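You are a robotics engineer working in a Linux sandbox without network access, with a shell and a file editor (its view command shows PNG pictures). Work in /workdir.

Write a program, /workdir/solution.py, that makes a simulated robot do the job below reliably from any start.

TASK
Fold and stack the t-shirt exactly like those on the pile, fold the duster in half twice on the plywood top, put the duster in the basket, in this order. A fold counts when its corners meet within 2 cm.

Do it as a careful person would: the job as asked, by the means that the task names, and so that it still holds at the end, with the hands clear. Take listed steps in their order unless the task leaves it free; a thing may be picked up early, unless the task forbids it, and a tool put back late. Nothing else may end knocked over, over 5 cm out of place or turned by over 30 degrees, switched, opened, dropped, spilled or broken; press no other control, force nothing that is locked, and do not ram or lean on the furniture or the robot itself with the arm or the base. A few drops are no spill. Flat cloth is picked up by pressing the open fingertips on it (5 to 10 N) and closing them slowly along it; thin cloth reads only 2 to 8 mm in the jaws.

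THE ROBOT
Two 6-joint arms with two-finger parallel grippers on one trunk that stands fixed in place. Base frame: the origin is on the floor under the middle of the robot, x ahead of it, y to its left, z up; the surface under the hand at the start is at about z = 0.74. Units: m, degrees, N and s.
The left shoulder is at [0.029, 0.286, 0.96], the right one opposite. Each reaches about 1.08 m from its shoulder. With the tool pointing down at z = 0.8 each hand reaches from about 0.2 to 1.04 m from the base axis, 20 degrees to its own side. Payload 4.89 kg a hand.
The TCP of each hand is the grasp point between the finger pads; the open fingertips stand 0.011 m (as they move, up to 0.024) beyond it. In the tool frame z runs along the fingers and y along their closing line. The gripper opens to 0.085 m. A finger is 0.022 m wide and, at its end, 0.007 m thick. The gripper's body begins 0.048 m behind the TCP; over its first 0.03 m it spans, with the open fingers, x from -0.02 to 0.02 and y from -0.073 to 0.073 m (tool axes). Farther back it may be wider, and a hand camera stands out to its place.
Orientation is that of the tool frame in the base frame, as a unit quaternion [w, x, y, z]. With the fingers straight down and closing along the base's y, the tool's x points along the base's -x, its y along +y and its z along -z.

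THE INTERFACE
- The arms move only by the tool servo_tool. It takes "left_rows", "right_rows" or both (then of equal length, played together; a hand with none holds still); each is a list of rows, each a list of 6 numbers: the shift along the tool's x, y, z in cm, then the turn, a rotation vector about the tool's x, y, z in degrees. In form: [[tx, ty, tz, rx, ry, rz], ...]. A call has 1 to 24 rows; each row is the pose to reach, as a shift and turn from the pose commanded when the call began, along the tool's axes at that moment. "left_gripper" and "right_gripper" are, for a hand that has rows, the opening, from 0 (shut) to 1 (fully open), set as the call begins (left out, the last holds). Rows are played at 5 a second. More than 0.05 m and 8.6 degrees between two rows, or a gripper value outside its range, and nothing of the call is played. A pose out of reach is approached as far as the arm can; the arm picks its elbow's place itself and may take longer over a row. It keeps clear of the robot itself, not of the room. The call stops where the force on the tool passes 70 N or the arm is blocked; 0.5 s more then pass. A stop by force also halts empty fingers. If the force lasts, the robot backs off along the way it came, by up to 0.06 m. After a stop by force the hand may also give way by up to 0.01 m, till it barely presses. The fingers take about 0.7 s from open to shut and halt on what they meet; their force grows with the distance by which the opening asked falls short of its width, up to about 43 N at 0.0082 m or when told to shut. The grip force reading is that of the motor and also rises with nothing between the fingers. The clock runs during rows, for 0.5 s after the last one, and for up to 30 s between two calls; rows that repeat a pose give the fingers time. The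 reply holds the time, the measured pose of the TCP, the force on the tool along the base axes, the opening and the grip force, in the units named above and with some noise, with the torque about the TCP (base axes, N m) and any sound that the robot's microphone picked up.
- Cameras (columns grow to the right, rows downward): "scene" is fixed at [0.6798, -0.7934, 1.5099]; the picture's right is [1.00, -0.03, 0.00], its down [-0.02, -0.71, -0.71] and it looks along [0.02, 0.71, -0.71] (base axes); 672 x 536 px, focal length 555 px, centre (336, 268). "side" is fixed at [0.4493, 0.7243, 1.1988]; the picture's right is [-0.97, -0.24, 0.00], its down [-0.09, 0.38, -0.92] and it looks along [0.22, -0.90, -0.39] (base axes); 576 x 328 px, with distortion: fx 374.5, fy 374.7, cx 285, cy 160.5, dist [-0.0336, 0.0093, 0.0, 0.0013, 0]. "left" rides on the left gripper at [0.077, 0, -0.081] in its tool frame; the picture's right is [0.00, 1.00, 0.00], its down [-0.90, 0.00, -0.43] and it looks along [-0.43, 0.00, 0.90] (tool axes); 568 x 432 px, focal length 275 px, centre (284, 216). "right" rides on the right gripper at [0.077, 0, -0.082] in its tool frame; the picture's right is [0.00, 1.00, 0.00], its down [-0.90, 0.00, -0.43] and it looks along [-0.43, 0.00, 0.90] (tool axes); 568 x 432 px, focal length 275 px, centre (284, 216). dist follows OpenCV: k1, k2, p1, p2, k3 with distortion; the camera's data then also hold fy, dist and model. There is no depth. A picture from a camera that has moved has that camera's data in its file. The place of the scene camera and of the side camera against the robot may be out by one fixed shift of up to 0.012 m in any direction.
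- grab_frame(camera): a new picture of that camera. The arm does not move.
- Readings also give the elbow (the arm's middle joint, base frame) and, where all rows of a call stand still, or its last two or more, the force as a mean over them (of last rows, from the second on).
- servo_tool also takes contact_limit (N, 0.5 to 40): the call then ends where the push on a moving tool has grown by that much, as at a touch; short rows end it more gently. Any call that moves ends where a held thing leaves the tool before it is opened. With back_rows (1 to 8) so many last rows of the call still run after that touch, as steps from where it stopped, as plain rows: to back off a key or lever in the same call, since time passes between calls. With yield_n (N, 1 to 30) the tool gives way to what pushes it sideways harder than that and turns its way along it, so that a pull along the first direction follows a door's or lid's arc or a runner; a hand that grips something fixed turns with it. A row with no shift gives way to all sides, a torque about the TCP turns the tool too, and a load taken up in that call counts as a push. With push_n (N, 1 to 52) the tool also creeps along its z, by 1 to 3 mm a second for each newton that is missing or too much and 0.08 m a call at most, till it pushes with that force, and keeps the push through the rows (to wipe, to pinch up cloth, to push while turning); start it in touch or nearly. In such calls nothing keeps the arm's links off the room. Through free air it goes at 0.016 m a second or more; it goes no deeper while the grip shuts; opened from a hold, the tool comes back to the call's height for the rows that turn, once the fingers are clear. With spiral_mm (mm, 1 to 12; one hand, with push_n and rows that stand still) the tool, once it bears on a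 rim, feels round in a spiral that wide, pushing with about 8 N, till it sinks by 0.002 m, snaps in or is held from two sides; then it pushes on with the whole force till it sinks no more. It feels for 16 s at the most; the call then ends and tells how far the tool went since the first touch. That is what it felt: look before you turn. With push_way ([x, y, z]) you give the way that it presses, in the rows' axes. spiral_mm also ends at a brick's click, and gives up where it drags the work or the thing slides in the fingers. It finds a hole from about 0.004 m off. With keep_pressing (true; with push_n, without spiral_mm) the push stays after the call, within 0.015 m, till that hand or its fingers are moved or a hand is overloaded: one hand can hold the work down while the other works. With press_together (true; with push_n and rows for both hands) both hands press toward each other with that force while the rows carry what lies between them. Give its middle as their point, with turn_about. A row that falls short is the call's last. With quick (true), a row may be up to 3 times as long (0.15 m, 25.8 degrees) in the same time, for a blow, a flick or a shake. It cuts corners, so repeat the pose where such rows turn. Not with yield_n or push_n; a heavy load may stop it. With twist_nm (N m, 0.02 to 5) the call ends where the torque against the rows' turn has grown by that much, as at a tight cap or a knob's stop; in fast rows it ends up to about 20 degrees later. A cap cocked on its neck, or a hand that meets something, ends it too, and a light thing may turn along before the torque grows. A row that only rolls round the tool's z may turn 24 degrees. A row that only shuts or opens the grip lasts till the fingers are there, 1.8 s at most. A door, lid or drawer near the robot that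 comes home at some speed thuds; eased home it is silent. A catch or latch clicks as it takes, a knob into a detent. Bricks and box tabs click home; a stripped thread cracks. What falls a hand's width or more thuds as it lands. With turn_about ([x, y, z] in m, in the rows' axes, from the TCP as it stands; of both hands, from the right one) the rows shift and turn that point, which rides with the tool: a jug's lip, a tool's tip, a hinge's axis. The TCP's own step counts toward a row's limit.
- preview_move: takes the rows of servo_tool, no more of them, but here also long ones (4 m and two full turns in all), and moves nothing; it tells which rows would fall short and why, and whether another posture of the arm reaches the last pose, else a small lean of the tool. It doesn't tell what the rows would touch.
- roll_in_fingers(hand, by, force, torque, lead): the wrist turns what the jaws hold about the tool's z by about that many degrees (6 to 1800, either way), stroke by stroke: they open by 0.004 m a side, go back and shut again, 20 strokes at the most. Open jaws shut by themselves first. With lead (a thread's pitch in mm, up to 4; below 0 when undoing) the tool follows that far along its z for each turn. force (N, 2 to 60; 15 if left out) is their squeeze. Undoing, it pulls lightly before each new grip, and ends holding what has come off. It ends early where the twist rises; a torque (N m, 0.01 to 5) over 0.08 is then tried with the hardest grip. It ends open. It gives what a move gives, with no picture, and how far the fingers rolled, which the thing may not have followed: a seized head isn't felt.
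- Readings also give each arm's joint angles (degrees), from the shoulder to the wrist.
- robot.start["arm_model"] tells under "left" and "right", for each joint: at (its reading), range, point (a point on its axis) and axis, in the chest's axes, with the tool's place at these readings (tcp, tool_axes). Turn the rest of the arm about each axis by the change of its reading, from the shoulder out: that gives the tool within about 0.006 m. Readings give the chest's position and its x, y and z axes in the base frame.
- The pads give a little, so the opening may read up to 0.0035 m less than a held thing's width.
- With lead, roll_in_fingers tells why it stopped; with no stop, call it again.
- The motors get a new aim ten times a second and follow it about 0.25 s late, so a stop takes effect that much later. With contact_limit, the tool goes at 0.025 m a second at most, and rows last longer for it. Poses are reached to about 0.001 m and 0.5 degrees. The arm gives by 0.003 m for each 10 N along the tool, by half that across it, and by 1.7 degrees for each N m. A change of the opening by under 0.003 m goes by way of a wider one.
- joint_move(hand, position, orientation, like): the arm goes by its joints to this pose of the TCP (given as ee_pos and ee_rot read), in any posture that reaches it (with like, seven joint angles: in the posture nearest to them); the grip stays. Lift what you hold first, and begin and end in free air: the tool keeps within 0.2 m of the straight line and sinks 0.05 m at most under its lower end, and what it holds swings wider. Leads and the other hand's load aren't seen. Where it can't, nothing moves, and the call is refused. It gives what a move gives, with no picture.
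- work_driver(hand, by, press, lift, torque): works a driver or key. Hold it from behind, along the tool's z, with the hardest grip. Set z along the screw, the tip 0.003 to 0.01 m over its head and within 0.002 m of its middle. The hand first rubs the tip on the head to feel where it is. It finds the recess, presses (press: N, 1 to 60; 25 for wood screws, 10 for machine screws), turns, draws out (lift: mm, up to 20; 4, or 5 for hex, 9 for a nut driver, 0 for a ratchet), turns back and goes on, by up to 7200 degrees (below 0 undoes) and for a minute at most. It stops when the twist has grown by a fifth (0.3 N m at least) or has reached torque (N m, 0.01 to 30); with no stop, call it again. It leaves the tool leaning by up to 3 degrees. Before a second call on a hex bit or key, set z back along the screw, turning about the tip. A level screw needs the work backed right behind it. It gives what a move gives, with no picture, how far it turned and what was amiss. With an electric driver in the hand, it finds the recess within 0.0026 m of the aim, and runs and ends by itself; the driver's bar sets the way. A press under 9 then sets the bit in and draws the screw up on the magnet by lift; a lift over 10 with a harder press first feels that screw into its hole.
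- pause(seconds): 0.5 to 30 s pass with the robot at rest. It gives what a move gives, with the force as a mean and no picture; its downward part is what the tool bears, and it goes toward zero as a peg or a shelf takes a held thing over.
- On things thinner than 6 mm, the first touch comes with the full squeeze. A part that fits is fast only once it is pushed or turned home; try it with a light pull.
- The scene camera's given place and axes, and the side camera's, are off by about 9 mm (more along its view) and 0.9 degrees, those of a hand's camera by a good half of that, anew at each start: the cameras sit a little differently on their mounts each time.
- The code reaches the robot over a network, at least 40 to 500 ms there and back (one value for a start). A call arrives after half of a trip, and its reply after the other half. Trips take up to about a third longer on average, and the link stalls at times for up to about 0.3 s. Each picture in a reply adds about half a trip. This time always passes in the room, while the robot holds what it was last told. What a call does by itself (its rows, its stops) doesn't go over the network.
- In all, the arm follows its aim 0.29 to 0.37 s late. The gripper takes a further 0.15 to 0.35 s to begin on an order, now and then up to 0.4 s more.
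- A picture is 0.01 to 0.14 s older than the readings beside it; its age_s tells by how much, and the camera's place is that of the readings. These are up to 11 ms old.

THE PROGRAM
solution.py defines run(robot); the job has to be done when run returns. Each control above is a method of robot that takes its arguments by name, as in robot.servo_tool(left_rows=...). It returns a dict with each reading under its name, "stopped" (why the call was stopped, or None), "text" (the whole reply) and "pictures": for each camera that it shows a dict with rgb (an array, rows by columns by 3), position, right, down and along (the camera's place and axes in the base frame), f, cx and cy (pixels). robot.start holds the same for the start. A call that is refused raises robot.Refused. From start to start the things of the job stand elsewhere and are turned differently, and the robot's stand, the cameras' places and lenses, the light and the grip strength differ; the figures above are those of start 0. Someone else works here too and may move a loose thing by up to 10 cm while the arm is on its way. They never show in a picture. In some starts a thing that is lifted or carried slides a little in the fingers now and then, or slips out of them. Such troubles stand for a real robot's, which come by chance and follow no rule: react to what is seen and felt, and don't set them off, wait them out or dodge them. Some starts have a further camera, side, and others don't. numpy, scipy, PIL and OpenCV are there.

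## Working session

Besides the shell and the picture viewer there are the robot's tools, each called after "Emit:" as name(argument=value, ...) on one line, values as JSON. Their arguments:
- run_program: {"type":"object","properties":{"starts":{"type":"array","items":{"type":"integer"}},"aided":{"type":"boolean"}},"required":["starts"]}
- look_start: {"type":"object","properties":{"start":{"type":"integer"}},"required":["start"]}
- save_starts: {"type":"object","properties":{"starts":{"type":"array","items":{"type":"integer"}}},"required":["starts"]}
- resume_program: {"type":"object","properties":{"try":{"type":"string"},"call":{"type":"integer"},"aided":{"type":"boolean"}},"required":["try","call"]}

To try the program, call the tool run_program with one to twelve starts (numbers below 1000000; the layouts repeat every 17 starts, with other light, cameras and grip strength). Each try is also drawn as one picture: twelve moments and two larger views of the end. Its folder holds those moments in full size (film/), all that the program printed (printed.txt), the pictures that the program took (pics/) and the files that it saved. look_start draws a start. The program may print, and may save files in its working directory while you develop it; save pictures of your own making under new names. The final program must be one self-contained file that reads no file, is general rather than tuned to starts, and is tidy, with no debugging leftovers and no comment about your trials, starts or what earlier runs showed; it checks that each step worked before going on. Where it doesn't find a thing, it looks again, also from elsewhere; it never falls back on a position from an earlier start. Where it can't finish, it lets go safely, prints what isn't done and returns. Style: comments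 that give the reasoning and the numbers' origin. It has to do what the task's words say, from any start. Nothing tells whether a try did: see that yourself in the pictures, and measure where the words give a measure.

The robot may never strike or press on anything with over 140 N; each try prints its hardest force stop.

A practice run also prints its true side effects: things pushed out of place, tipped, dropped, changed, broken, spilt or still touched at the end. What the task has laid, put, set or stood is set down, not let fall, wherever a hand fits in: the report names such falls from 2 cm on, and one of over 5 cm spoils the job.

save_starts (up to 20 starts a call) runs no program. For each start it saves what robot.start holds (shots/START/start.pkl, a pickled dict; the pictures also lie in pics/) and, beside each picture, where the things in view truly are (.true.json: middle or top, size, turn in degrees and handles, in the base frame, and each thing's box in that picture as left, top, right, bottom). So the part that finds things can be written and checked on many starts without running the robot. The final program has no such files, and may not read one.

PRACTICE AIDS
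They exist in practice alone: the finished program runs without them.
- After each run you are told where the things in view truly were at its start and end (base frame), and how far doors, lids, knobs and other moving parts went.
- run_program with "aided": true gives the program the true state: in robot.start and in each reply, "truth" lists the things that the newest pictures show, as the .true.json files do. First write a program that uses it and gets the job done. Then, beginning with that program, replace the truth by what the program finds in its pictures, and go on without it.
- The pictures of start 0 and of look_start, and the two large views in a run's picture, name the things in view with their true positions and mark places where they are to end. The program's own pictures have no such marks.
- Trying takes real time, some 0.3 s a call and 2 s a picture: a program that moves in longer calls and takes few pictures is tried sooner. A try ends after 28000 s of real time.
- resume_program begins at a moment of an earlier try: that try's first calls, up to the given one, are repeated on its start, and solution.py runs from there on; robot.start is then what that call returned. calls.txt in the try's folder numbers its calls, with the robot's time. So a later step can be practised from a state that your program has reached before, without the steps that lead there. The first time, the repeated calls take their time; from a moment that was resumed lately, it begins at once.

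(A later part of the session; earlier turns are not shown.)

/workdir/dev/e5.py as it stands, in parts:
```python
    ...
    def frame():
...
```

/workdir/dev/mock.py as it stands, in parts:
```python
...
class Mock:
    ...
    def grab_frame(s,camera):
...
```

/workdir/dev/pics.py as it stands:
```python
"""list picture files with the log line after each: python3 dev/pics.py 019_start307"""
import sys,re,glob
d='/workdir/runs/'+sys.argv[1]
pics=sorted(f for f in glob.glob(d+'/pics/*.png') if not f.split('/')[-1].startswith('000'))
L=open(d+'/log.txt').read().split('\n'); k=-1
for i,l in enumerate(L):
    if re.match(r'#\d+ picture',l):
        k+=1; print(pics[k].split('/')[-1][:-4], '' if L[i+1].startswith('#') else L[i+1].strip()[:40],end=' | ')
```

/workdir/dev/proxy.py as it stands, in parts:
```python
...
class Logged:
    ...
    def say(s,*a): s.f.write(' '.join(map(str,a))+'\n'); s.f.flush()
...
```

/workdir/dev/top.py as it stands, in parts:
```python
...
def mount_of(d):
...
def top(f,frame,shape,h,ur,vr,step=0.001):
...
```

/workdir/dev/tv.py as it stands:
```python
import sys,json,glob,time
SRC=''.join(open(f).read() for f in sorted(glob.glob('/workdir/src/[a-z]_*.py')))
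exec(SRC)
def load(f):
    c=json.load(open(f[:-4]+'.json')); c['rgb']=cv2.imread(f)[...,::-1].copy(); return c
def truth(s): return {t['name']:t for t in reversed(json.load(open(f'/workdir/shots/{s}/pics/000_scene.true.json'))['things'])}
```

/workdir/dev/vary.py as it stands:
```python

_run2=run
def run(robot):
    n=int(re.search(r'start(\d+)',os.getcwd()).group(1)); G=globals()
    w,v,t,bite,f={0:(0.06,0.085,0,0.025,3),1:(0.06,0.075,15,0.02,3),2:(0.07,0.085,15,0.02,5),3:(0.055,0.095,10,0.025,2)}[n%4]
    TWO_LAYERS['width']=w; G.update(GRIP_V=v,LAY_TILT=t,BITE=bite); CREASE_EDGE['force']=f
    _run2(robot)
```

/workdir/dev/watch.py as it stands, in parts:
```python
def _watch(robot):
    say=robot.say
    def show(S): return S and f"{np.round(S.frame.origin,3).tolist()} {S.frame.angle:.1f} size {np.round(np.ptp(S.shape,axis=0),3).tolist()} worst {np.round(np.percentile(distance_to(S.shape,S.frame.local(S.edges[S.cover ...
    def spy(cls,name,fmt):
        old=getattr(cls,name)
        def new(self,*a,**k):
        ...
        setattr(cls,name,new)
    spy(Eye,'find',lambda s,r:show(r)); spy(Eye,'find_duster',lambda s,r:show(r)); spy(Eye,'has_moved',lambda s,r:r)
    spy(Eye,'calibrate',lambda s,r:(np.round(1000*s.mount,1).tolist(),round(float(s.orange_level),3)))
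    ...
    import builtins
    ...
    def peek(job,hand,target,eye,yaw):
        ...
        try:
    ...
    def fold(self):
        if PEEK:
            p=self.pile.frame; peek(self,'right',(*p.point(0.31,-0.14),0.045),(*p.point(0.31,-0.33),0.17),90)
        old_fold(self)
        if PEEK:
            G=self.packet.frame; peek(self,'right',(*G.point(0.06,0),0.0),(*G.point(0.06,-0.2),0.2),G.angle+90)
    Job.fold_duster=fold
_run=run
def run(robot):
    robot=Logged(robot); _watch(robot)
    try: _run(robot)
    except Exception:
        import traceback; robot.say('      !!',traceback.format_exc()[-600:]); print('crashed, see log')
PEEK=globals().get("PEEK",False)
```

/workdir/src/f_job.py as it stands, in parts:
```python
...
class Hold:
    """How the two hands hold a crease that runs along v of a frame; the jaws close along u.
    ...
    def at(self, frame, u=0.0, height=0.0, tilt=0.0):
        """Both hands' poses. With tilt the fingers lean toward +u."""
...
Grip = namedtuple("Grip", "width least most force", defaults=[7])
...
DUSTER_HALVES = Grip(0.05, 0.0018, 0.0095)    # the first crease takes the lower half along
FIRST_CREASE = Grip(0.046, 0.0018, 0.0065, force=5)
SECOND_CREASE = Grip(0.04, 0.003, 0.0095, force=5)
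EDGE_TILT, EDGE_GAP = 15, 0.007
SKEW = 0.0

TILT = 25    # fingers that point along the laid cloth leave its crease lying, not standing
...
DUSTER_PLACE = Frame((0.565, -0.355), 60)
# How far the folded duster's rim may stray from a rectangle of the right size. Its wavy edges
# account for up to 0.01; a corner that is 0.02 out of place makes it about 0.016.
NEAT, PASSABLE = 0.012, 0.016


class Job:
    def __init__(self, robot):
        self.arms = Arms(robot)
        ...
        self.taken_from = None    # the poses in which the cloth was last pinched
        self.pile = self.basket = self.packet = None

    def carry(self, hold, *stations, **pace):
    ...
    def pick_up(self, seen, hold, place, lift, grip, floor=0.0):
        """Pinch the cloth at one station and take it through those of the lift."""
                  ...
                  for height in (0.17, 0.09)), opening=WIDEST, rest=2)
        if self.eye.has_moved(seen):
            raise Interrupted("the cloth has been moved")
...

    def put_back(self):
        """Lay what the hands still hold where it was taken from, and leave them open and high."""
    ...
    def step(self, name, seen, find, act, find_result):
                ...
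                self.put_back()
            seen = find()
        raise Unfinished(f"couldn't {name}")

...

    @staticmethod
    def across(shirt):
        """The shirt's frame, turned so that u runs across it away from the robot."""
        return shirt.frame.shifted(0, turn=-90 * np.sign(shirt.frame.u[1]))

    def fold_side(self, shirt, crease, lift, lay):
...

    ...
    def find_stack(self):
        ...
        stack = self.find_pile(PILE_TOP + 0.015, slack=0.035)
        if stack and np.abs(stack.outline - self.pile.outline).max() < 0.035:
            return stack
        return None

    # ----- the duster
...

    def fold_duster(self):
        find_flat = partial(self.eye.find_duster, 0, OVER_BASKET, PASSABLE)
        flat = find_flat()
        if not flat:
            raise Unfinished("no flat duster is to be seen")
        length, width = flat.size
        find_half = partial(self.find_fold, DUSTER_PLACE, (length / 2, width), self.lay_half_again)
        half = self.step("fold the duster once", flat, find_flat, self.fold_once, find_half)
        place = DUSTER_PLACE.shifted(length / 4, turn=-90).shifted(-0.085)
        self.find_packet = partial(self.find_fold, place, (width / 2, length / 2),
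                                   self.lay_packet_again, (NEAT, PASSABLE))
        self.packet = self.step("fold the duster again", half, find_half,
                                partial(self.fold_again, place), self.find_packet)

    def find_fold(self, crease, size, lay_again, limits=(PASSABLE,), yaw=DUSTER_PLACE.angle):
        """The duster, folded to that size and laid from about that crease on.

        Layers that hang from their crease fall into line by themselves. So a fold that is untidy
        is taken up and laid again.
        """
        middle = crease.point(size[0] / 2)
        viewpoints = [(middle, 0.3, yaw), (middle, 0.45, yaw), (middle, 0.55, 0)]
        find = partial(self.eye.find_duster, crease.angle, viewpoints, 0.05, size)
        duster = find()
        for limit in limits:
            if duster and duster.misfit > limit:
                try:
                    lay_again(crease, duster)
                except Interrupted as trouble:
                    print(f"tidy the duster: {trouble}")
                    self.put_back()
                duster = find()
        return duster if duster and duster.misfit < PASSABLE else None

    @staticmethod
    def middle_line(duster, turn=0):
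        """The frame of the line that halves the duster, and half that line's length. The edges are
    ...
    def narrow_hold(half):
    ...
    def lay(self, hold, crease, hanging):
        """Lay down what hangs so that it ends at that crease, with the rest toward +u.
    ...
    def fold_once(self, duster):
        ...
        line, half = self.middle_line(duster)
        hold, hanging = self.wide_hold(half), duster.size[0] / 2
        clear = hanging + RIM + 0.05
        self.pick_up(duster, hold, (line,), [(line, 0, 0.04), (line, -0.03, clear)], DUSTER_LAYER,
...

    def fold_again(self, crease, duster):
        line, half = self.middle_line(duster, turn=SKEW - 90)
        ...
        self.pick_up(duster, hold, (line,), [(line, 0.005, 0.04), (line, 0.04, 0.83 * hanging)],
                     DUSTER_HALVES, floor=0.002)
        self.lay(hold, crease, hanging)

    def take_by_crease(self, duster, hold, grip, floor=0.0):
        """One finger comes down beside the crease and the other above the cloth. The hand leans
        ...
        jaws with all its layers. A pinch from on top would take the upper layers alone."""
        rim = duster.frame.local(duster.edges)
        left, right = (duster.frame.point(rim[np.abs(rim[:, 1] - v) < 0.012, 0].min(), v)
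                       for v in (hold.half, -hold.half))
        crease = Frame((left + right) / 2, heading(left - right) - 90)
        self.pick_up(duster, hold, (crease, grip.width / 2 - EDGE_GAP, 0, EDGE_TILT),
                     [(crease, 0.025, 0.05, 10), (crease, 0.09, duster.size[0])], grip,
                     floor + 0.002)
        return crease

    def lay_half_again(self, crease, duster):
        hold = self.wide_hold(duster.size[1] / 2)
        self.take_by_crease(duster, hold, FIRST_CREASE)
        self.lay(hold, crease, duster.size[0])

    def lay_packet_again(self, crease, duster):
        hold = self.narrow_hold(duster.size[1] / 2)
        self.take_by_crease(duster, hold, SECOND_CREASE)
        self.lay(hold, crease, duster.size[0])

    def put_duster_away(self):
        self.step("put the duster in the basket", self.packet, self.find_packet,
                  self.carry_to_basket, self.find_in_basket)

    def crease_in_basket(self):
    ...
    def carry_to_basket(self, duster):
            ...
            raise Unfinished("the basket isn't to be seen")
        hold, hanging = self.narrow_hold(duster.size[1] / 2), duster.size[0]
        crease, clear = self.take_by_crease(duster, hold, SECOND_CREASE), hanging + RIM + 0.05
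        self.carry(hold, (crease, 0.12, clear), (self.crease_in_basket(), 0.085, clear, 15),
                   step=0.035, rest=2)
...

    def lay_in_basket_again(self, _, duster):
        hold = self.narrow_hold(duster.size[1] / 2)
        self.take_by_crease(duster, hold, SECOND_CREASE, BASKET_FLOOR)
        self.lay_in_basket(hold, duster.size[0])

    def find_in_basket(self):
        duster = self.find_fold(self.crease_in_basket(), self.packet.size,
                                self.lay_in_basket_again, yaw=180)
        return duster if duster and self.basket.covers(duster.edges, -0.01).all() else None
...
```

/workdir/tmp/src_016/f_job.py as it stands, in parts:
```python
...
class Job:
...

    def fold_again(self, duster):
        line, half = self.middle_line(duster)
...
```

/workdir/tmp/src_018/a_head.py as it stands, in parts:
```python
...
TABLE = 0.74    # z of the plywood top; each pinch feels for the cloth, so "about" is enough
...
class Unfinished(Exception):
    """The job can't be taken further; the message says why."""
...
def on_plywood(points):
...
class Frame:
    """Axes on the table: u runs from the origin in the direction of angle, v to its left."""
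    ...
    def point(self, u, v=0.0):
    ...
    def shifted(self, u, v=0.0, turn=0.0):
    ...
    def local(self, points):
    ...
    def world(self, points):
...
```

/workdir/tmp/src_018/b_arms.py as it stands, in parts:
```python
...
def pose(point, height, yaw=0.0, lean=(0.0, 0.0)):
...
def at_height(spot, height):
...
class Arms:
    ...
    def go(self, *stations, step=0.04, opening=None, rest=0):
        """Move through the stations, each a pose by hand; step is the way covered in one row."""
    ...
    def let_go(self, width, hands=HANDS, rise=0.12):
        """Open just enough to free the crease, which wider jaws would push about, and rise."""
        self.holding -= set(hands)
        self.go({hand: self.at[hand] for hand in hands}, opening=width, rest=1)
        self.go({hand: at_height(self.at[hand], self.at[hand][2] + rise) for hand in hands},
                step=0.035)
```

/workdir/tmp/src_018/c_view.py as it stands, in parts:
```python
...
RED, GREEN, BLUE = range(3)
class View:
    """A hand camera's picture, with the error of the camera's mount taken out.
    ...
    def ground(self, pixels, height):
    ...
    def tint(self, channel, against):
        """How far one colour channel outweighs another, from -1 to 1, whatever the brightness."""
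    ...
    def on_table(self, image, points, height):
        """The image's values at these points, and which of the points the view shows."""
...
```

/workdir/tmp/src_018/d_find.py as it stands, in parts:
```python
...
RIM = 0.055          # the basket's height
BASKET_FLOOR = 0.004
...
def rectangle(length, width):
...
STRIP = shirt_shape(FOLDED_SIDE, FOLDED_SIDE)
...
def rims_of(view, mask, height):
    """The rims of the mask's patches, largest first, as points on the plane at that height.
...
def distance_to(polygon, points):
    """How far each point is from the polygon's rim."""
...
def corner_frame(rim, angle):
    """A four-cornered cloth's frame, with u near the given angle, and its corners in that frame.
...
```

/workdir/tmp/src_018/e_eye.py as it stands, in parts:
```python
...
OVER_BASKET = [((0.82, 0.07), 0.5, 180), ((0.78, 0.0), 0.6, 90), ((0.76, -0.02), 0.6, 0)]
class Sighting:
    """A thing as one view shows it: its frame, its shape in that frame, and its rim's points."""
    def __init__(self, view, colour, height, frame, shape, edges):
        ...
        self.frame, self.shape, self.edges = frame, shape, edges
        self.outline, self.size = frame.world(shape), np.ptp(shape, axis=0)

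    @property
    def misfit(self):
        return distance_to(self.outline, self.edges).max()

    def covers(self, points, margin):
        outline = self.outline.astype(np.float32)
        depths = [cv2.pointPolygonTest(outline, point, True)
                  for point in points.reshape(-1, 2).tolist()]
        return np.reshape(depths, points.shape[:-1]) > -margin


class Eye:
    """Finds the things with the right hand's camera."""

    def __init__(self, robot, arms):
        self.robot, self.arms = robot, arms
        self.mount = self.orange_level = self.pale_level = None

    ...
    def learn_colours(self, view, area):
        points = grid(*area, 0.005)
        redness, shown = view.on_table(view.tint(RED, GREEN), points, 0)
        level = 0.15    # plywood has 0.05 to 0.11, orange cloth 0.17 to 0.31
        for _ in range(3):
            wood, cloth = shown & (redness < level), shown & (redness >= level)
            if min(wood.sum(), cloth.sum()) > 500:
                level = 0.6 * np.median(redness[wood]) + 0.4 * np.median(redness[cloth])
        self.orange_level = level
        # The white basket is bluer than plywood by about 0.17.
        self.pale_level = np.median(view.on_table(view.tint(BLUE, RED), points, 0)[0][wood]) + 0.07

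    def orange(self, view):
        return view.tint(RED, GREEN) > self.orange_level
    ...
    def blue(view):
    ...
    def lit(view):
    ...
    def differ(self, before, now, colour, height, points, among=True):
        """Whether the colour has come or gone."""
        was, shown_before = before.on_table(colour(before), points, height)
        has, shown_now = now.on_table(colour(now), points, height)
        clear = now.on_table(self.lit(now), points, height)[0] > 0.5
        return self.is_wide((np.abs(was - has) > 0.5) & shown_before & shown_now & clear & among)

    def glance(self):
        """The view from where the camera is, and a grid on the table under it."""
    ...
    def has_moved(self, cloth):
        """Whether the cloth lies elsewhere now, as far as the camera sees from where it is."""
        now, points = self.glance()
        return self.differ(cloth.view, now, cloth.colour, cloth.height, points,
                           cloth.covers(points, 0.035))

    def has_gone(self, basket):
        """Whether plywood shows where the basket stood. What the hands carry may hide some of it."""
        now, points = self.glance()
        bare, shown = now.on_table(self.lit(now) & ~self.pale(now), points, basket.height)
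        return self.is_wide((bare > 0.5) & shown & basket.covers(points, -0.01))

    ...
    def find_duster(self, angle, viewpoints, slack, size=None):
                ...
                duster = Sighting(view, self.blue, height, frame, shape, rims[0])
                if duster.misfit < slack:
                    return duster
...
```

View /workdir/tmp/m.png

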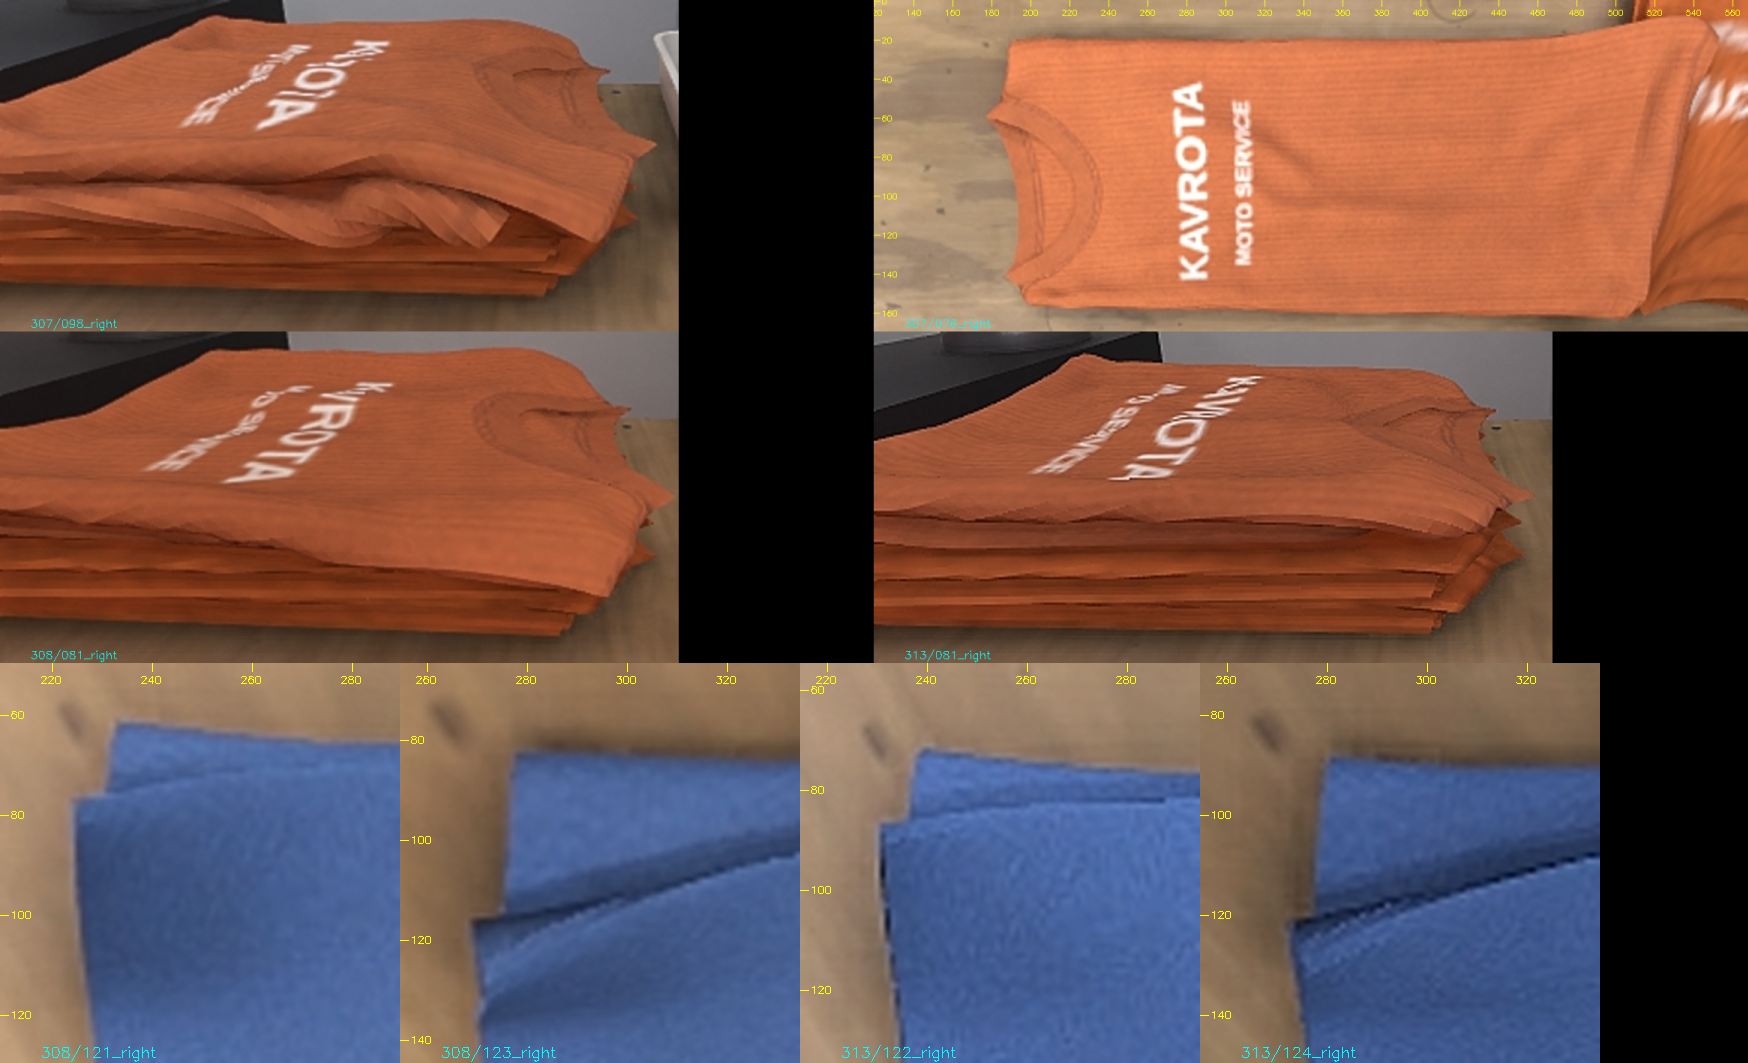

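```bash
cd /workdir && cat > dev/tri.py <<'E'
exec(open('/workdir/dev/top.py').read().split("if __name__")[0])
def view(r,s,p):
    d=f'/workdir/runs/{r}_start{s}'; return View(load(f'{d}/pics/{p}_right.png'),mount_of(d))
def tri(*obs):
    A=np.zeros((3,3)); b=np.zeros(3)
    for V,px in obs:
        d=((np.array(px,float)-V.centre)/V.focal)@V.axes[:2]+V.axes[2]; d/=np.linalg.norm(d); P=np.eye(3)-np.outer(d,d); A+=P; b+=P@V.place
    return np.linalg.solve(A,b)-[0,0,TABLE]
E
cat > tmp/a.py <<'E'
exec(open('/workdir/dev/tri.py').read())
F=Frame((0.567,-0.289),-30.5)
for s,p,q,lo,up in((308,'121','123',((233,61.5),(277.5,82.5)),((224.5,77),(269,116))),(313,'122','124',((238,72),(280,88.5)),((230.5,87),(272.5,122)))):
    A,B=view('019',s,p),view('019',s,q)
    P=[tri((A,a),(B,b)) for a,b in(lo,up)]; P=[np.r_[F.local(x[:2]),x[2]] for x in P]; print(s,np.round(P,4).tolist(),np.round(P[1]-P[0],4),np.linalg.norm(P[1]-P[0]))
V=view('019',307,'098')
for name,px,h in(('hem corner',(568-500/1.95,260-228/1.95),0.045),('shoulder',(568-598/1.95,260-240/1.95),0.04),('pile corner',(568-545/1.95,260-295/1.95),0.003)): print(name,V.ground(px,h))
E
python3 tmp/a.py; grep -n -A14 "pinch: \[0.0065, 0.0062\]" runs/019_start307/log.txt | cut -c1-170 | head -8
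```

```text
308 [[0.0652, -0.0672, 0.0062], [0.0711, -0.0505, 0.0229]] [0.0059 0.0167 0.0167] 0.024343329068449722
313 [[0.0661, -0.0676, 0.003], [0.0718, -0.0505, 0.022]] [0.0058 0.0172 0.019 ] 0.026229351934359192
hem corner [ 0.54520823 -0.05210569]
shoulder [ 0.58660184 -0.05569625]
pile corner [ 0.56312732 -0.04429198]
81:   pinch: [0.0065, 0.0062]
82-#66 [1451s t=164.4] pick_up/carry/go | l [0.561, -0.192, 1.172] F[0.2, 1.0, -0.8] o0.0058 | r [0.418, -0.187, 1.173] F[0.4, 0.3, -1.0] o0.0062
83-#67 [1533s t=168.1] stack/carry/go | l [0.635, 0.165, 1.172] F[0.0, 0.3, -0.1] o0.0058 | r [0.634, 0.013, 1.174] F[0.1, 0.7, -1.3] o0.006
84-#68 [1648s t=172.7] stack/carry/go | l [0.275, 0.17, 0.823] F[1.4, -1.3, 0.0] o0.0058 | r [0.273, 0.018, 0.826] F[0.7, 0.3, -0.4] o0.006
85-#69 [1692s t=174.8] stack/let_go/go | l [0.275, 0.17, 0.823] F[1.0, 0.3, 1.5] o0.0351 | r [0.273, 0.018, 0.825] F[0.1, 0.4, -0.4] o0.0351
86-#70 [1719s t=176.7] stack/let_go/go | l [0.276, 0.169, 0.944] F[-0.2, -0.1, -0.3] o0.0351 | r [0.273, 0.017, 0.945] F[0.3, 0.0, -0.2] o0.0351
87-#71 [1723s t=180.8] <genexpr>/picture_from/go | l [0.419, 0.329, 1.092] F[-0.3, 0.6, -0.4] o0.0854 | r [0.44, 0.122, 1.195] F[0.3, -0.7, 0.5] o0.0853
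88-#72 picture right
```

```bash
cd /workdir && ls runs/019_start307/film | tr '\n' ' '; echo; ls runs/019_start307/pics | grep -v json | tr '\n' ' '; echo; sed -n 60,72p runs/019_start307/calls.txt | cut -c1-150
```

```text
00_0s.png 01_24s.png 02_51s.png 03_70s.png 04_87s.png 05_108s.png 06_131s.png 07_155s.png 08_185s.png 09_220s.png 10_264s.png 11_308s.png 
000_left.png 000_right.png 000_scene.png 000_side.png 002_right.png 005_right.png 007_right.png 010_right.png 012_right.png 015_right.png 018_right.png 020_right.png 023_right.png 037_right.png 039_right.png 054_right.png 056_right.png 059_right.png 063_right.png 076_right.png 080_right.png 095_right.png 098_right.png 101_right.png 105_right.png 120_right.png 122_right.png 149_right.png 152_right.png 154_right.png 156_right.png 
60 150.3 s grab_frame
61 152.3 s servo_tool
62 154.0 s servo_tool
63 155.2 s servo_tool
64 158.1 s servo_tool
65 160.7 s servo_tool
66 164.4 s servo_tool
67 168.1 s servo_tool
68 172.7 s servo_tool
69 174.8 s servo_tool
70 176.7 s servo_tool
71 180.8 s servo_tool
72 181.0 s grab_frame
```

```bash
cd /workdir && cat > dev/cg.py <<'E'
"""corner gap estimate for every folded duster found in some runs"""
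exec(open('/workdir/dev/tri.py').read())
def sightings(d):
    pics=sorted(f for f in glob.glob(d+'/pics/*.png') if not f.split('/')[-1].startswith('000')); k=-1
    for l in open(d+'/log.txt'):
        if re.match(r'#\d+ picture',l): k+=1
        m=re.match(r'\s+find_duster: (\[.*?\]) ([-\d.]+) size (\[.*?\])',l)
        if m:
            V=View(load(pics[k]),mount_of(d)); rim=[r for r,w in rims_of(V,Eye.blue(V),0.007) if w and on_plywood(r.mean(0))][0]
            f,c=corner_frame(rim,float(m.group(2))); yield pics[k][-13:-10],Sighting(V,None,0.007,f,rectangle(*eval(m.group(3))),rim)
if __name__=='__main__':
  for r in sys.argv[1:]:
    for d in sorted(glob.glob(f'/workdir/runs/{r}_start*')):
        out=[]
        for p,S in sightings(d):
            length,width=S.size
            if length>0.2: continue
            rim=S.frame.local(S.edges)
            crease=np.median(rim[(rim[:,0]<0)&(np.abs(rim[:,1])<0.35*width),0]); C=rim[np.argmax(rim@[[1,1],[1,-1]],axis=0)]
            out.append(f"{p}{'S' if width>.2 else 'P'} u{np.round(2000*(C[:,0]-crease-length)).astype(int).tolist()} v{1000*(np.ptp(C[:,1])-width):.0f} m{1000*S.misfit:.0f}")
        print(d[-12:],' | '.join(out))
E
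python3 dev/cg.py 016 018 019
```

```text
016_start204 
016_start205 137P u[-2, -27] v-4 m12 | 185P u[-10, -17] v1 m7 | 231P u[-9, -17] v1 m8 | 277P u[-13, -14] v-0 m8 | 323P u[-23, -20] v2 m11
016_start206 127P u[-4, -20] v-4 m12 | 173P u[-1, -10] v-5 m14 | 217P u[-4, -6] v-7 m13 | 259P u[-13, -11] v-4 m12 | 302P u[-19, -21] v-2 m17
016_start207 136P u[1, -25] v3 m11 | 188P u[-12, -27] v9 m17 | 237P u[-10, -20] v-1 m16
018_start238 052S u[-10, -3] v-1 m6 | 070S u[-19, -13] v-5 m10 | 106S u[-19, -3] v-48 m27 | 123S u[-32, -20] v-14 m29 | 139S u[-23, -13] v-9 m27
/018_start33 053S u[-9, -6] v-1 m6 | 085S u[-8, -4] v-4 m7 | 102P u[2, -16] v12 m7 | 118P u[0, -4] v13 m7 | 137P u[2, -9] v17 m10 | 152P u[4, -14] v17 m10
/018_start76 053S u[-7, -4] v-1 m5 | 079S u[-17, -30] v4 m10 | 110S u[3, 8] v-42 m21 | 127S u[-7, -12] v-12 m10 | 158S u[-4, -14] v-58 m28 | 173S u[-43, -64] v9 m25 | 189S u[-39, -53] v13 m21
/018_start83 051S u[-10, -6] v-0 m6 | 081S u[-22, -16] v6 m8 | 098P u[2, -14] v8 m6 | 114P u[0, -7] v13 m7 | 134P u[-3, -11] v18 m10 | 148P u[-2, -12] v19 m12
019_start307 120S u[-19, -14] v-1 m17 | 149S u[-18, -9] v-6 m25
019_start308 104S u[-9, -5] v0 m6 | 121P u[2, -15] v11 m7 | 143P u[-4, -16] v22 m13
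019_start310 
019_start313 105S u[-10, -6] v-0 m5 | 122P u[1, -9] v11 m6 | 145P u[4, -7] v13 m8
```

```bash
cd /workdir
python3 - <<'E'
def edit(p,pairs):
    s=open(p).read()
    for a,b in pairs:
        assert s.count(a)==1,(a,s.count(a)); s=s.replace(a,b)
    open(p,'w').write(s)
edit('src/b_arms.py',[('''        """Open just enough to free the crease, which wider jaws would push about, and rise."""
        self.holding -= set(hands)
        self.go({hand: self.at[hand] for hand in hands}, opening=width, rest=1)
        self.go({hand: at_height(self.at[hand], self.at[hand][2] + rise) for hand in hands},
                step=0.035)
''','''        """Open just enough to free the crease, which wider jaws would push about, and rise.

        The crease then rests on the lower finger of a leaning hand, which would turn it over by
        rising straight. So the first 0.025 slant back, by about twice the lean.
        """
        self.holding -= set(hands)
        spots, first = {hand: self.at[hand] for hand in hands}, min(rise, 0.025)
        self.go(spots, opening=width, rest=1)
        spots = {hand: spot + first * np.r_[-spot[4:] / 25, 1, 0, 0, 0]
                 for hand, spot in spots.items()}
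        self.go(spots, {hand: at_height(spot, spot[2] + rise - first)
                        for hand, spot in spots.items()}, step=0.035)
''')])
edit('src/e_eye.py',[('''        self.outline, self.size = frame.world(shape), np.ptp(shape, axis=0)

    @property
    def misfit(self):
        return distance_to(self.outline, self.edges).max()
''','''        self.outline, self.size = frame.world(shape), np.ptp(shape, axis=0)
        self.confirmed = False    # whether a second look has shown it in the same place

    def offset(self, other):
        return np.abs(self.outline - other.outline).max()

    def corner_gap(self):
        """How far apart the corners of a folded duster lie; u points away from its crease.

        The rim shows whichever layer sticks out. Layers that are turned against each other widen
        its far end by the gap. A crease that is off the middle changes its length by half the gap,
        and the crease's bend takes up 0.004.
        """
        (length, width), rim = self.size, self.frame.local(self.edges)
        crease = np.median(rim[(rim[:, 0] < 0) & (np.abs(rim[:, 1]) < 0.35 * width), 0])
        corners = rim[np.argmax(rim @ [[1, 1], [1, -1]], axis=0)]
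        return np.hypot(2 * (corners[:, 0] - crease - length + 0.004),
                        np.ptp(corners[:, 1]) - width).max()
'''),
('''        was, shown_before = before.on_table(colour(before), points, height)
        has, shown_now = now.on_table(colour(now), points, height)
        clear = now.on_table(self.lit(now), points, height)[0] > 0.5
''','''        was, shown_before = before.on_table(colour(before), points, height)
        has, shown_now = now.on_table(colour(now), points, height)
        was, has = (cv2.morphologyEx(mask, cv2.MORPH_CLOSE, np.ones((7, 7), np.uint8))
                    for mask in (was, has))    # fills in the shirt's print
        clear = now.on_table(self.lit(now), points, height)[0] > 0.5
'''),
('''        """Whether the cloth lies elsewhere now, as far as the camera sees from where it is."""
        now, points = self.glance()
        return self.differ(cloth.view, now, cloth.colour, cloth.height, points,
                           cloth.covers(points, 0.035))
''','''        """Whether the cloth lies elsewhere now, as far as the camera sees from where it is.

        Creases stand up to 0.012 high, and seem shifted by as much in a view that slants by 45
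        degrees. What is seen at a flatter angle is left out.
        """
        now, points = self.glance()
        steep = np.linalg.norm(points - now.place[:2], axis=-1) < now.place[2] - TABLE
        return self.differ(cloth.view, now, cloth.colour, cloth.height, points,
                           steep & cloth.covers(points, 0.035))
'''),
('''                if duster.misfit < slack:''','''                if distance_to(duster.outline, duster.edges).max() < slack:'''),
('''        redness, shown = view.on_table(view.tint(RED, GREEN), points, 0)
        level = 0.15    # plywood has 0.05 to 0.11, orange cloth 0.17 to 0.31
        for _ in range(3):
            wood, cloth = shown & (redness < level), shown & (redness >= level)
            if min(wood.sum(), cloth.sum()) > 500:
                level = 0.6 * np.median(redness[wood]) + 0.4 * np.median(redness[cloth])
        self.orange_level = level
        # The white basket is bluer than plywood by about 0.17.
        self.pale_level = np.median(view.on_table(view.tint(BLUE, RED), points, 0)[0][wood]) + 0.07
''','''        redness, shown = view.on_table(view.tint(RED, GREEN), points, 0)
        blueness, _ = view.on_table(view.tint(BLUE, RED), points, 0)
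        level = 0.15    # plywood has 0.05 to 0.11, orange cloth 0.17 to 0.31
        for _ in range(3):
            wood, cloth = redness[shown & (redness < level)], redness[shown & (redness >= level)]
            if min(len(wood), len(cloth)) > 500:
                level = 0.6 * np.median(wood) + 0.4 * np.median(cloth)
        self.orange_level = level
        # The white basket is bluer than plywood by about 0.17.
        self.pale_level = np.median(blueness[shown & (redness < level)]) + 0.07
''')])
edit('src/f_job.py',[
('''FIRST_CREASE = Grip(0.046, 0.0018, 0.0065, force=5)
SECOND_CREASE = Grip(0.04, 0.003, 0.0095, force=5)
EDGE_TILT, EDGE_GAP = 15, 0.007
SKEW = 0.0
''','''DUSTER_CREASE = Grip(0.04, 0.003, 0.0095, force=5)
SKEW = 3.0
'''),
('''# How far the folded duster's rim may stray from a rectangle of the right size. Its wavy edges
# account for up to 0.01; a corner that is 0.02 out of place makes it about 0.016.
NEAT, PASSABLE = 0.012, 0.016
''','''# The gap between corners that is worth a repair, and the task's 0.02 with the measure's own error.
NEAT, PASSABLE = 0.016, 0.023
'''),
("        if self.eye.has_moved(seen):","        if not seen.confirmed and self.eye.has_moved(seen):"),
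('''            seen = find()
        raise Unfinished''','''            before, seen = seen, find()
            if seen:
                seen.confirmed = seen.offset(before) < 0.005
        raise Unfinished'''),
('''        if stack and np.abs(stack.outline - self.pile.outline).max() < 0.035:
            return stack
        return None
''','''        return stack if stack and stack.offset(self.pile) < 0.035 else None
'''),
('''        self.pile = self.basket = self.packet = None
''','''        self.pile = self.basket = self.packet = self.second_crease = None
'''),
])
s=open('src/f_job.py').read()
a=s.index("    def fold_duster(self):"); b=s.index("    @staticmethod\n    def middle_line")
s=s[:a]+'''    def fold_duster(self):
        find_flat = partial(self.eye.find_duster, 0, OVER_BASKET, 0.016)    # its edges are wavy
        flat = find_flat()
        if not flat:
            raise Unfinished("no flat duster is to be seen")
        length, width = flat.size
        find_half = partial(self.find_fold, DUSTER_PLACE, (length / 2, width))
        half = self.step("fold the duster once", flat, find_flat, self.fold_once, find_half)
        self.second_crease = DUSTER_PLACE.shifted(length / 4, turn=-90).shifted(-0.085)
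        self.packet = self.step("fold the duster again", half, find_half, self.fold_again,
                                partial(self.find_packet, (width / 2, length / 2)))

    def find_fold(self, crease, size, lay_again=None, limits=(), yaw=DUSTER_PLACE.angle):
        """The duster, folded to that size and laid from about that crease on, if its corners meet.

        Layers that hang from their crease fall into line by themselves. So for each of the limits
        that the corners' gap is over, the duster is taken up and laid again.
        """
        middle = crease.point(size[0] / 2)
        viewpoints = [(middle, 0.3, yaw), (middle, 0.45, yaw), (middle, 0.55, 0)]
        find = partial(self.eye.find_duster, crease.angle, viewpoints, 0.05, size)
        duster = find()
        for limit in limits:
            if duster and duster.corner_gap() > limit:
                try:
                    lay_again(duster)
                except Interrupted as trouble:
                    print(f"tidy the duster: {trouble}")
                    self.put_back()
                duster = find()
        return duster if duster and duster.corner_gap() < PASSABLE else None

    def find_packet(self, size):
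        return self.find_fold(self.second_crease, size, self.lay_packet_again, (NEAT, PASSABLE))

'''+s[b:]
open('src/f_job.py','w').write(s)
edit('src/f_job.py',[
("    def fold_again(self, crease, duster):","    def fold_again(self, duster):"),
('''                     DUSTER_HALVES, floor=0.002)
        self.lay(hold, crease, hanging)
''','''                     DUSTER_HALVES, floor=0.002)
        self.lay(hold, self.second_crease, hanging)
'''),
('''    @staticmethod
    def wide_hold(half):
        return Hold(half - 0.025, turns=(-90, -90))

''',''),
("        hold, hanging = self.wide_hold(half), duster.size[0] / 2\n","        hold, hanging = Hold(half - 0.025, turns=(-90, -90)), duster.size[0] / 2\n"),
("    def take_by_crease(self, duster, hold, grip, floor=0.0):","    def take_by_crease(self, duster, floor=0.0):"),
('''        rim = duster.frame.local(duster.edges)
        left, right''','''        hold, rim = self.narrow_hold(duster.size[1] / 2), duster.frame.local(duster.edges)
        left, right'''),
('''        self.pick_up(duster, hold, (crease, grip.width / 2 - EDGE_GAP, 0, EDGE_TILT),
                     [(crease, 0.025, 0.05, 10), (crease, 0.09, duster.size[0])], grip,
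                     floor + 0.002)
        return crease

    def lay_half_again(self, crease, duster):
        hold = self.wide_hold(duster.size[1] / 2)
        self.take_by_crease(duster, hold, FIRST_CREASE)
        self.lay(hold, crease, duster.size[0])

    def lay_packet_again(self, crease, duster):
        hold = self.narrow_hold(duster.size[1] / 2)
        self.take_by_crease(duster, hold, SECOND_CREASE)
        self.lay(hold, crease, duster.size[0])

    def put_duster_away(self):
        self.step("put the duster in the basket", self.packet, self.find_packet,
                  self.carry_to_basket, self.find_in_basket)
''','''        beside = DUSTER_CREASE.width / 2 - 0.007    # the lower finger lands 0.007 off the crease
        self.pick_up(duster, hold, (crease, beside, 0, 15),
                     [(crease, 0.025, 0.05, 10), (crease, 0.09, duster.size[0])], DUSTER_CREASE,
                     floor + 0.002)
        return hold, crease

    def lay_packet_again(self, duster):
        hold, _ = self.take_by_crease(duster)
        self.lay(hold, self.second_crease, duster.size[0])

    def put_duster_away(self):
        self.step("put the duster in the basket", self.packet,
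                  partial(self.find_packet, self.packet.size), self.carry_to_basket,
                  self.find_in_basket)
'''),
('''        hold, hanging = self.narrow_hold(duster.size[1] / 2), duster.size[0]
        crease, clear = self.take_by_crease(duster, hold, SECOND_CREASE), hanging + RIM + 0.05
''','''        hanging, clear = duster.size[0], duster.size[0] + RIM + 0.05
        hold, crease = self.take_by_crease(duster)
'''),
('''    def lay_in_basket_again(self, _, duster):
        hold = self.narrow_hold(duster.size[1] / 2)
        self.take_by_crease(duster, hold, SECOND_CREASE, BASKET_FLOOR)
''','''    def lay_in_basket_again(self, duster):
        hold, _ = self.take_by_crease(duster, BASKET_FLOOR)
'''),
("self.lay_in_basket_again, yaw=180)","self.lay_in_basket_again, (PASSABLE,), yaw=180)"),
])
edit('dev/watch.py',[
("spy(Eye,'find_duster',lambda s,r:show(r))","spy(Eye,'find_duster',lambda s,r:r and show(r)+f' gap {r.corner_gap():.3f}')"),
('''(*p.point(0.31,-0.33),0.17),90)
''','''(*p.point(0.31,-0.33),0.17),90)
            self.arms.go({'right':pose((0.5,-0.3),0.35,0)},step=0.045); peek(self,'left',(*p.point(0.27,0.14),0.045),(*p.point(0.27,0.33),0.17),-90)
'''),
('''    Job.fold_duster=fold
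''','''    Job.fold_duster=fold
    def away(self):
        try: old_away(self)
        finally:
            if PEEK and self.basket:
                G=self.basket.frame; peek(self,'right',(*G.point(0.07,0),0.0),(*G.point(0.07,-0.2),0.22),G.angle+90)
    Job.put_duster_away=away
    def snap():
        for c in('scene','side'):
            if c in robot.start['pictures']: robot.grab_frame(camera=c)
    old_stack,old_carry=Job.stack,Job.carry
    def carry(self,hold,*st,**k):
        if len(st)==3 and len(st[2])==4:    # the lay on the pile
            mid=(st[0][0],*(0.65*np.r_[st[0][1:],0]+0.35*np.r_[st[1][1:]]))
            old_carry(self,hold,st[0],mid,**k); snap(); old_carry(self,hold,*st[1:],**k)
        else: old_carry(self,hold,*st,**k); snap()
    def stack(self,shirt):
        Job.carry=carry
        try: old_stack(self,shirt)
        finally: Job.carry=old_carry
    if PEEK: Job.stack=stack
    if 'vary' in globals(): vary(robot)
''')])
open('dev/vary.py','w').write('''
def vary(robot):
    G=globals(); G.update(SKEW=(2.0,2.5,3.0,3.5)[robot.number%4]); robot.say('skew',SKEW)
''')
E
cat > tmp/a.py <<'E'
exec(open('/workdir/dev/tri.py').read())
E=Eye(None,None); E.orange_level=0.147
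B,N=view('019',310,'077'),view('019',310,'081'); E.picture=lambda:N.picture; E.mount=mount_of('/workdir/runs/019_start310')
import copy
for d in((0,0),(0.01,0),(0.02,0),(0.03,0),(-0.02,0),(0,0.05)):
    b=copy.copy(B); b.place=B.place+[*d,0]
    print(d,E.has_moved(Sighting(b,E.orange,0.003,Frame(np.add((0.472,-0.299),d),-95.2),STRIP,None)))
E
python3 tmp/a.py; dev/build.sh dev/proxy.py dev/peek.py dev/vary.py dev/watch.py && (python3 dev/m7.py 0 > tmp/o0.txt 2>&1 & python3 dev/m7.py 1 > tmp/o1.txt 2>&1 & wait; for i in 0 1; do echo == $i; grep -v "^#" tmp/o$i.txt | cut -c1-110; done)
```

```text
(0, 0) False
(0.01, 0) False
(0.02, 0) True
(0.03, 0) True
(-0.02, 0) True
(0, 0.05) False
built
== 0
      !! pile left: w3 z0.817 [55, 35, 0, 116, 167, 109, 139.0] [-85, 17, 0, 148, 168, 65, 9.0]
      !! pile left: w3 z0.817 [55, 35, 0, 116, 167, 109, 139.0] [-85, 17, 0, 148, 168, 65, 9.0]
      !! pile left: w3 z0.829 [57, 20, 0, 114, 149, 110, 141.0] [-90, -11, 0, 143, 134, 65, 4.0]
      !! arms: 0.023 w2-cam [11, 16, 0, 66, 83, 88, -79.0] [20, 23, 0, 61, 90, 73, 111.0]
      !! range left: [ 32.  -3.   0. 155. 166.  96. -59.] [32, -3, 0, 155, 166, 96, -59.0] [47, 16, 0, 141, 18
      !! range left: [ 32.  -3.   0. 155. 166.  96. -59.] [32, -3, 0, 155, 166, 96, -59.0] [47, 16, 0, 141, 18
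      !! range left: [ 32.  -7.   0. 155. 162.  96. -59.] [33, -28, 0, 145, 131, 96, -58.0] [46, -8, 0, 138, 1
      !! arms: 0.024 w1-upper [60, 64, 0, 28, 82, 113, 32.0] [-26, 19, 0, 111, 132, 65, 4.0]
      !! arms: 0.025 w1-upper [-7, -20, 0, 113, 93, 90, -7.0] [7, 21, 0, 93, 108, 98, -52.0]
Done: fold and stack the t-shirt
Done: fold the duster twice
Done: put the duster in the basket
time 261 calls 96
== 1
      !! pile left: w3 z0.817 [56, 35, 0, 116, 166, 110, 141.0] [-84, 17, 0, 147, 168, 65, 8.0]
      !! pile left: w3 z0.817 [56, 35, 0, 116, 166, 110, 141.0] [-84, 17, 0, 147, 168, 65, 8.0]
      !! pile left: w3 z0.829 [58, 20, 0, 114, 148, 111, 143.0] [-89, -9, 0, 142, 134, 65, 4.0]
      !! arms: 0.021 w1-w3 [49, 67, 0, 27, 91, 87, -133.0] [-9, -13, 0, 150, 142, 89, -7.0]
      !! range right: [ -9.   7.   0. 155. 167.  89.  -7.] [49, 70, 0, 31, 98, 86, -133.0] [-9, 7, 0, 155, 167
      !! range right: [ -9.  10.   0. 156. 170.  89.  -7.] [49, 71, 0, 32, 99, 86, -133.0] [-9, 10, 0, 156, 17
      !! range right: [ -9.  10.   0. 156. 170.  89.  -7.] [49, 71, 0, 32, 99, 86, -133.0] [-9, 10, 0, 156, 17
      !! range right: [ -9.  10.   0. 156. 170.  89.  -7.] [49, 71, 0, 32, 99, 86, -133.0] [-9, 10, 0, 156, 17
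      !! range right: [ -9.   4.   0. 155. 165.  89.  -7.] [47, 43, 0, 26, 75, 96, -136.0] [13, -22, 0, 104, 8
      !! arms: -0.001 w1-w3 [47, 43, 0, 26, 75, 96, -136.0] [13, -22, 0, 104, 87, 91, 15.0]
      !! arms: 0.004 w1-w3 [10, 16, 0, 67, 84, 85, -80.0] [25, 31, 0, 47, 79, 85, -65.0]
      !! range left: [ 28.  -3.   0. 157. 169.  93. -62.] [28, -3, 0, 157, 169, 93, -62.0] [51, 16, 0, 132, 16
      !! range left: [ 28.  -3.   0. 157. 169.  93. -62.] [28, -3, 0, 157, 169, 93, -62.0] [51, 16, 0, 132, 16
      !! range left: [ 29. -17.   0. 155. 153.  93. -62.] [29, -30, 0, 147, 132, 93, -62.0] [53, -1, 0, 126, 1
      !! arms: 0.024 w1-upper [60, 64, 0, 28, 82, 113, 32.0] [-26, 18, 0, 111, 132, 65, 5.0]
      !! arms: 0.025 w1-upper [-7, -20, 0, 113, 93, 90, -7.0] [7, 21, 0, 93, 108, 98, -52.0]
Done: fold and stack the t-shirt
Done: fold the duster twice
Done: put the duster in the basket
time 272 calls 103
```

```bash
cd /workdir && python3 - <<'E'
p='src/e_eye.py'; s=open(p).read()
a='''        was, has = (cv2.morphologyEx(mask, cv2.MORPH_CLOSE, np.ones((7, 7), np.uint8))
                    for mask in (was, has))    # fills in the shirt's print
'''
assert a in s; open(p,'w').write(s.replace(a,''))
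E
sed -i 's/(-0.02,0),(0,0.05))/(-0.02,0),(0,0.03),(0,0.05),(0,-0.05),(0,0.1))/' tmp/a.py; python3 tmp/a.py; dev/build.sh dev/proxy.py dev/peek.py dev/vary.py dev/watch.py && python3 dev/m7.py 2 | tail -4; python3 -c "print([(n,n%17,n%4) for n in (324,326,327,333,325,337,338,339)])"
```

```text
(0, 0) False
(0.01, 0) False
(0.02, 0) True
(0.03, 0) True
(-0.02, 0) True
(0, 0.03) False
(0, 0.05) False
(0, -0.05) False
(0, 0.1) False
built
Done: fold and stack the t-shirt
Done: fold the duster twice
Done: put the duster in the basket
time 261 calls 96
[(324, 1, 0), (326, 3, 2), (327, 4, 3), (333, 10, 1), (325, 2, 1), (337, 14, 1), (338, 15, 2), (339, 16, 3)]
```

Emit:
run_program(starts=[324,333,326,327])

```text
start 324: the program ran to its end; ended at 476 s after 189 calls; force stops 0; side effects: none; picture: runs/020_start324/film.png
truly, at the start (base frame, m): orange t-shirt middle [0.595, -0.475, 0.742]; duster middle [0.802, 0.1, 0.745]; plywood top top [0.63, -0.675, 0.74], turned -90.0 degrees; wash basket top [0.803, 0.099, 0.744], turned -94.0 degrees; folded orange t-shirt middle [0.434, 0.091, 0.769], turned -89.0 degrees; folded orange t-shirt middle [0.451, 0.096, 0.749], turned -91.0 degrees; basket middle [0.803, 0.099, 0.767], turned -94.0 degrees
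truly, at the end (base frame, m): orange t-shirt middle [0.419, 0.09, 0.792]; duster middle [0.817, 0.09, 0.751]; plywood top top [0.63, -0.675, 0.74], turned -90.0 degrees; wash basket top [0.815, 0.101, 0.744], turned -93.0 degrees; light switch rocker middle [1.034, 0.0, 1.193], turned to 7.0 degrees (shut -7.0, open 7.0); basket middle [0.815, 0.101, 0.767], turned -93.0 degrees; folded orange t-shirt middle [0.433, 0.091, 0.769], turned -89.0 degrees; folded orange t-shirt middle [0.451, 0.096, 0.749], turned -91.0 degrees
truly, parts that move: light switch rocker turns from -7 (shut) to 7 (open) degrees: 7 at the start, 7 to 7 on the way, 7 at the end
Done: fold and stack the t-shirt
Done: fold the duster twice
put the duster in the basket: it doesn't lie as it should
Stopped: couldn't put the duster in the basket. Not done: put the duster in the basket

start 333: the program ran to its end; ended at 301 s after 129 calls; force stops 0; side effects: none; picture: runs/020_start333/film.png
truly, at the start (base frame, m): orange t-shirt middle [0.596, -0.445, 0.742]; duster middle [0.827, 0.072, 0.745]; plywood top top [0.63, -0.675, 0.74], turned -90.0 degrees; wash basket top [0.828, 0.07, 0.744], turned -84.0 degrees; folded orange t-shirt middle [0.434, 0.091, 0.769], turned -89.0 degrees; basket middle [0.828, 0.07, 0.767], turned -84.0 degrees; folded orange t-shirt middle [0.451, 0.096, 0.749], turned -91.0 degrees
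truly, at the end (base frame, m): orange t-shirt middle [0.42, 0.088, 0.792]; duster middle [0.831, 0.071, 0.748]; plywood top top [0.63, -0.675, 0.74], turned -90.0 degrees; wash basket top [0.828, 0.07, 0.744], turned -84.0 degrees; light switch rocker middle [1.034, 0.0, 1.193], turned to 7.0 degrees (shut -7.0, open 7.0); basket middle [0.828, 0.07, 0.767], turned -84.0 degrees; folded orange t-shirt middle [0.433, 0.091, 0.769], turned -89.0 degrees; folded orange t-shirt middle [0.451, 0.096, 0.749], turned -91.0 degrees
truly, parts that move: light switch rocker turns from -7 (shut) to 7 (open) degrees: 7 at the start, 7 to 7 on the way, 7 at the end
Done: fold and stack the t-shirt
Done: fold the duster twice
Done: put the duster in the basket

start 326: the program ran to its end; ended at 345 s after 141 calls; force stops 0; side effects: none; picture: runs/020_start326/film.png
truly, at the start (base frame, m): orange t-shirt middle [0.595, -0.475, 0.742]; duster middle [0.792, 0.105, 0.745]; plywood top top [0.63, -0.675, 0.74], turned -90.0 degrees; wash basket top [0.792, 0.103, 0.744], turned -91.0 degrees; folded orange t-shirt middle [0.433, 0.091, 0.769], turned -89.0 degrees; folded orange t-shirt middle [0.451, 0.096, 0.749], turned -91.0 degrees; basket middle [0.792, 0.103, 0.767], turned -91.0 degrees
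truly, at the end (base frame, m): orange t-shirt middle [0.421, 0.09, 0.792]; duster middle [0.791, 0.096, 0.754]; plywood top top [0.63, -0.675, 0.74], turned -90.0 degrees; wash basket top [0.792, 0.103, 0.744], turned -91.0 degrees; light switch rocker middle [1.034, 0.0, 1.193], turned to 7.0 degrees (shut -7.0, open 7.0); basket middle [0.792, 0.103, 0.767], turned -91.0 degrees; folded orange t-shirt middle [0.433, 0.091, 0.769], turned -89.0 degrees; folded orange t-shirt middle [0.451, 0.096, 0.749], turned -91.0 degrees
truly, parts that move: light switch rocker turns from -7 (shut) to 7 (open) degrees: 7 at the start, 7 to 7 on the way, 7 at the end
Done: fold and stack the t-shirt
Done: fold the duster twice
Done: put the duster in the basket

start 327: the program ran to its end; ended at 329 s after 143 calls; force stops 0; side effects: none; picture: runs/020_start327/film.png
truly, at the start (base frame, m): orange t-shirt middle [0.592, -0.475, 0.742]; duster middle [0.818, 0.065, 0.745]; plywood top top [0.63, -0.675, 0.74], turned -90.0 degrees; wash basket top [0.819, 0.064, 0.744], turned -87.0 degrees; folded orange t-shirt middle [0.434, 0.091, 0.769], turned -89.0 degrees; folded orange t-shirt middle [0.451, 0.096, 0.749], turned -91.0 degrees; basket middle [0.819, 0.064, 0.767], turned -87.0 degrees
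truly, at the end (base frame, m): orange t-shirt middle [0.422, 0.089, 0.791]; duster middle [0.824, 0.066, 0.748]; plywood top top [0.63, -0.675, 0.74], turned -90.0 degrees; wash basket top [0.819, 0.064, 0.744], turned -87.0 degrees; light switch rocker middle [1.034, 0.0, 1.193], turned to 7.0 degrees (shut -7.0, open 7.0); basket middle [0.819, 0.064, 0.767], turned -87.0 degrees; folded orange t-shirt middle [0.433, 0.091, 0.769], turned -89.0 degrees; folded orange t-shirt middle [0.451, 0.096, 0.749], turned -91.0 degrees
truly, parts that move: light switch rocker turns from -7 (shut) to 7 (open) degrees: 7 at the start, 7 to 7 on the way, 7 at the end
Done: fold and stack the t-shirt
Done: fold the duster twice
Done: put the duster in the basket
```

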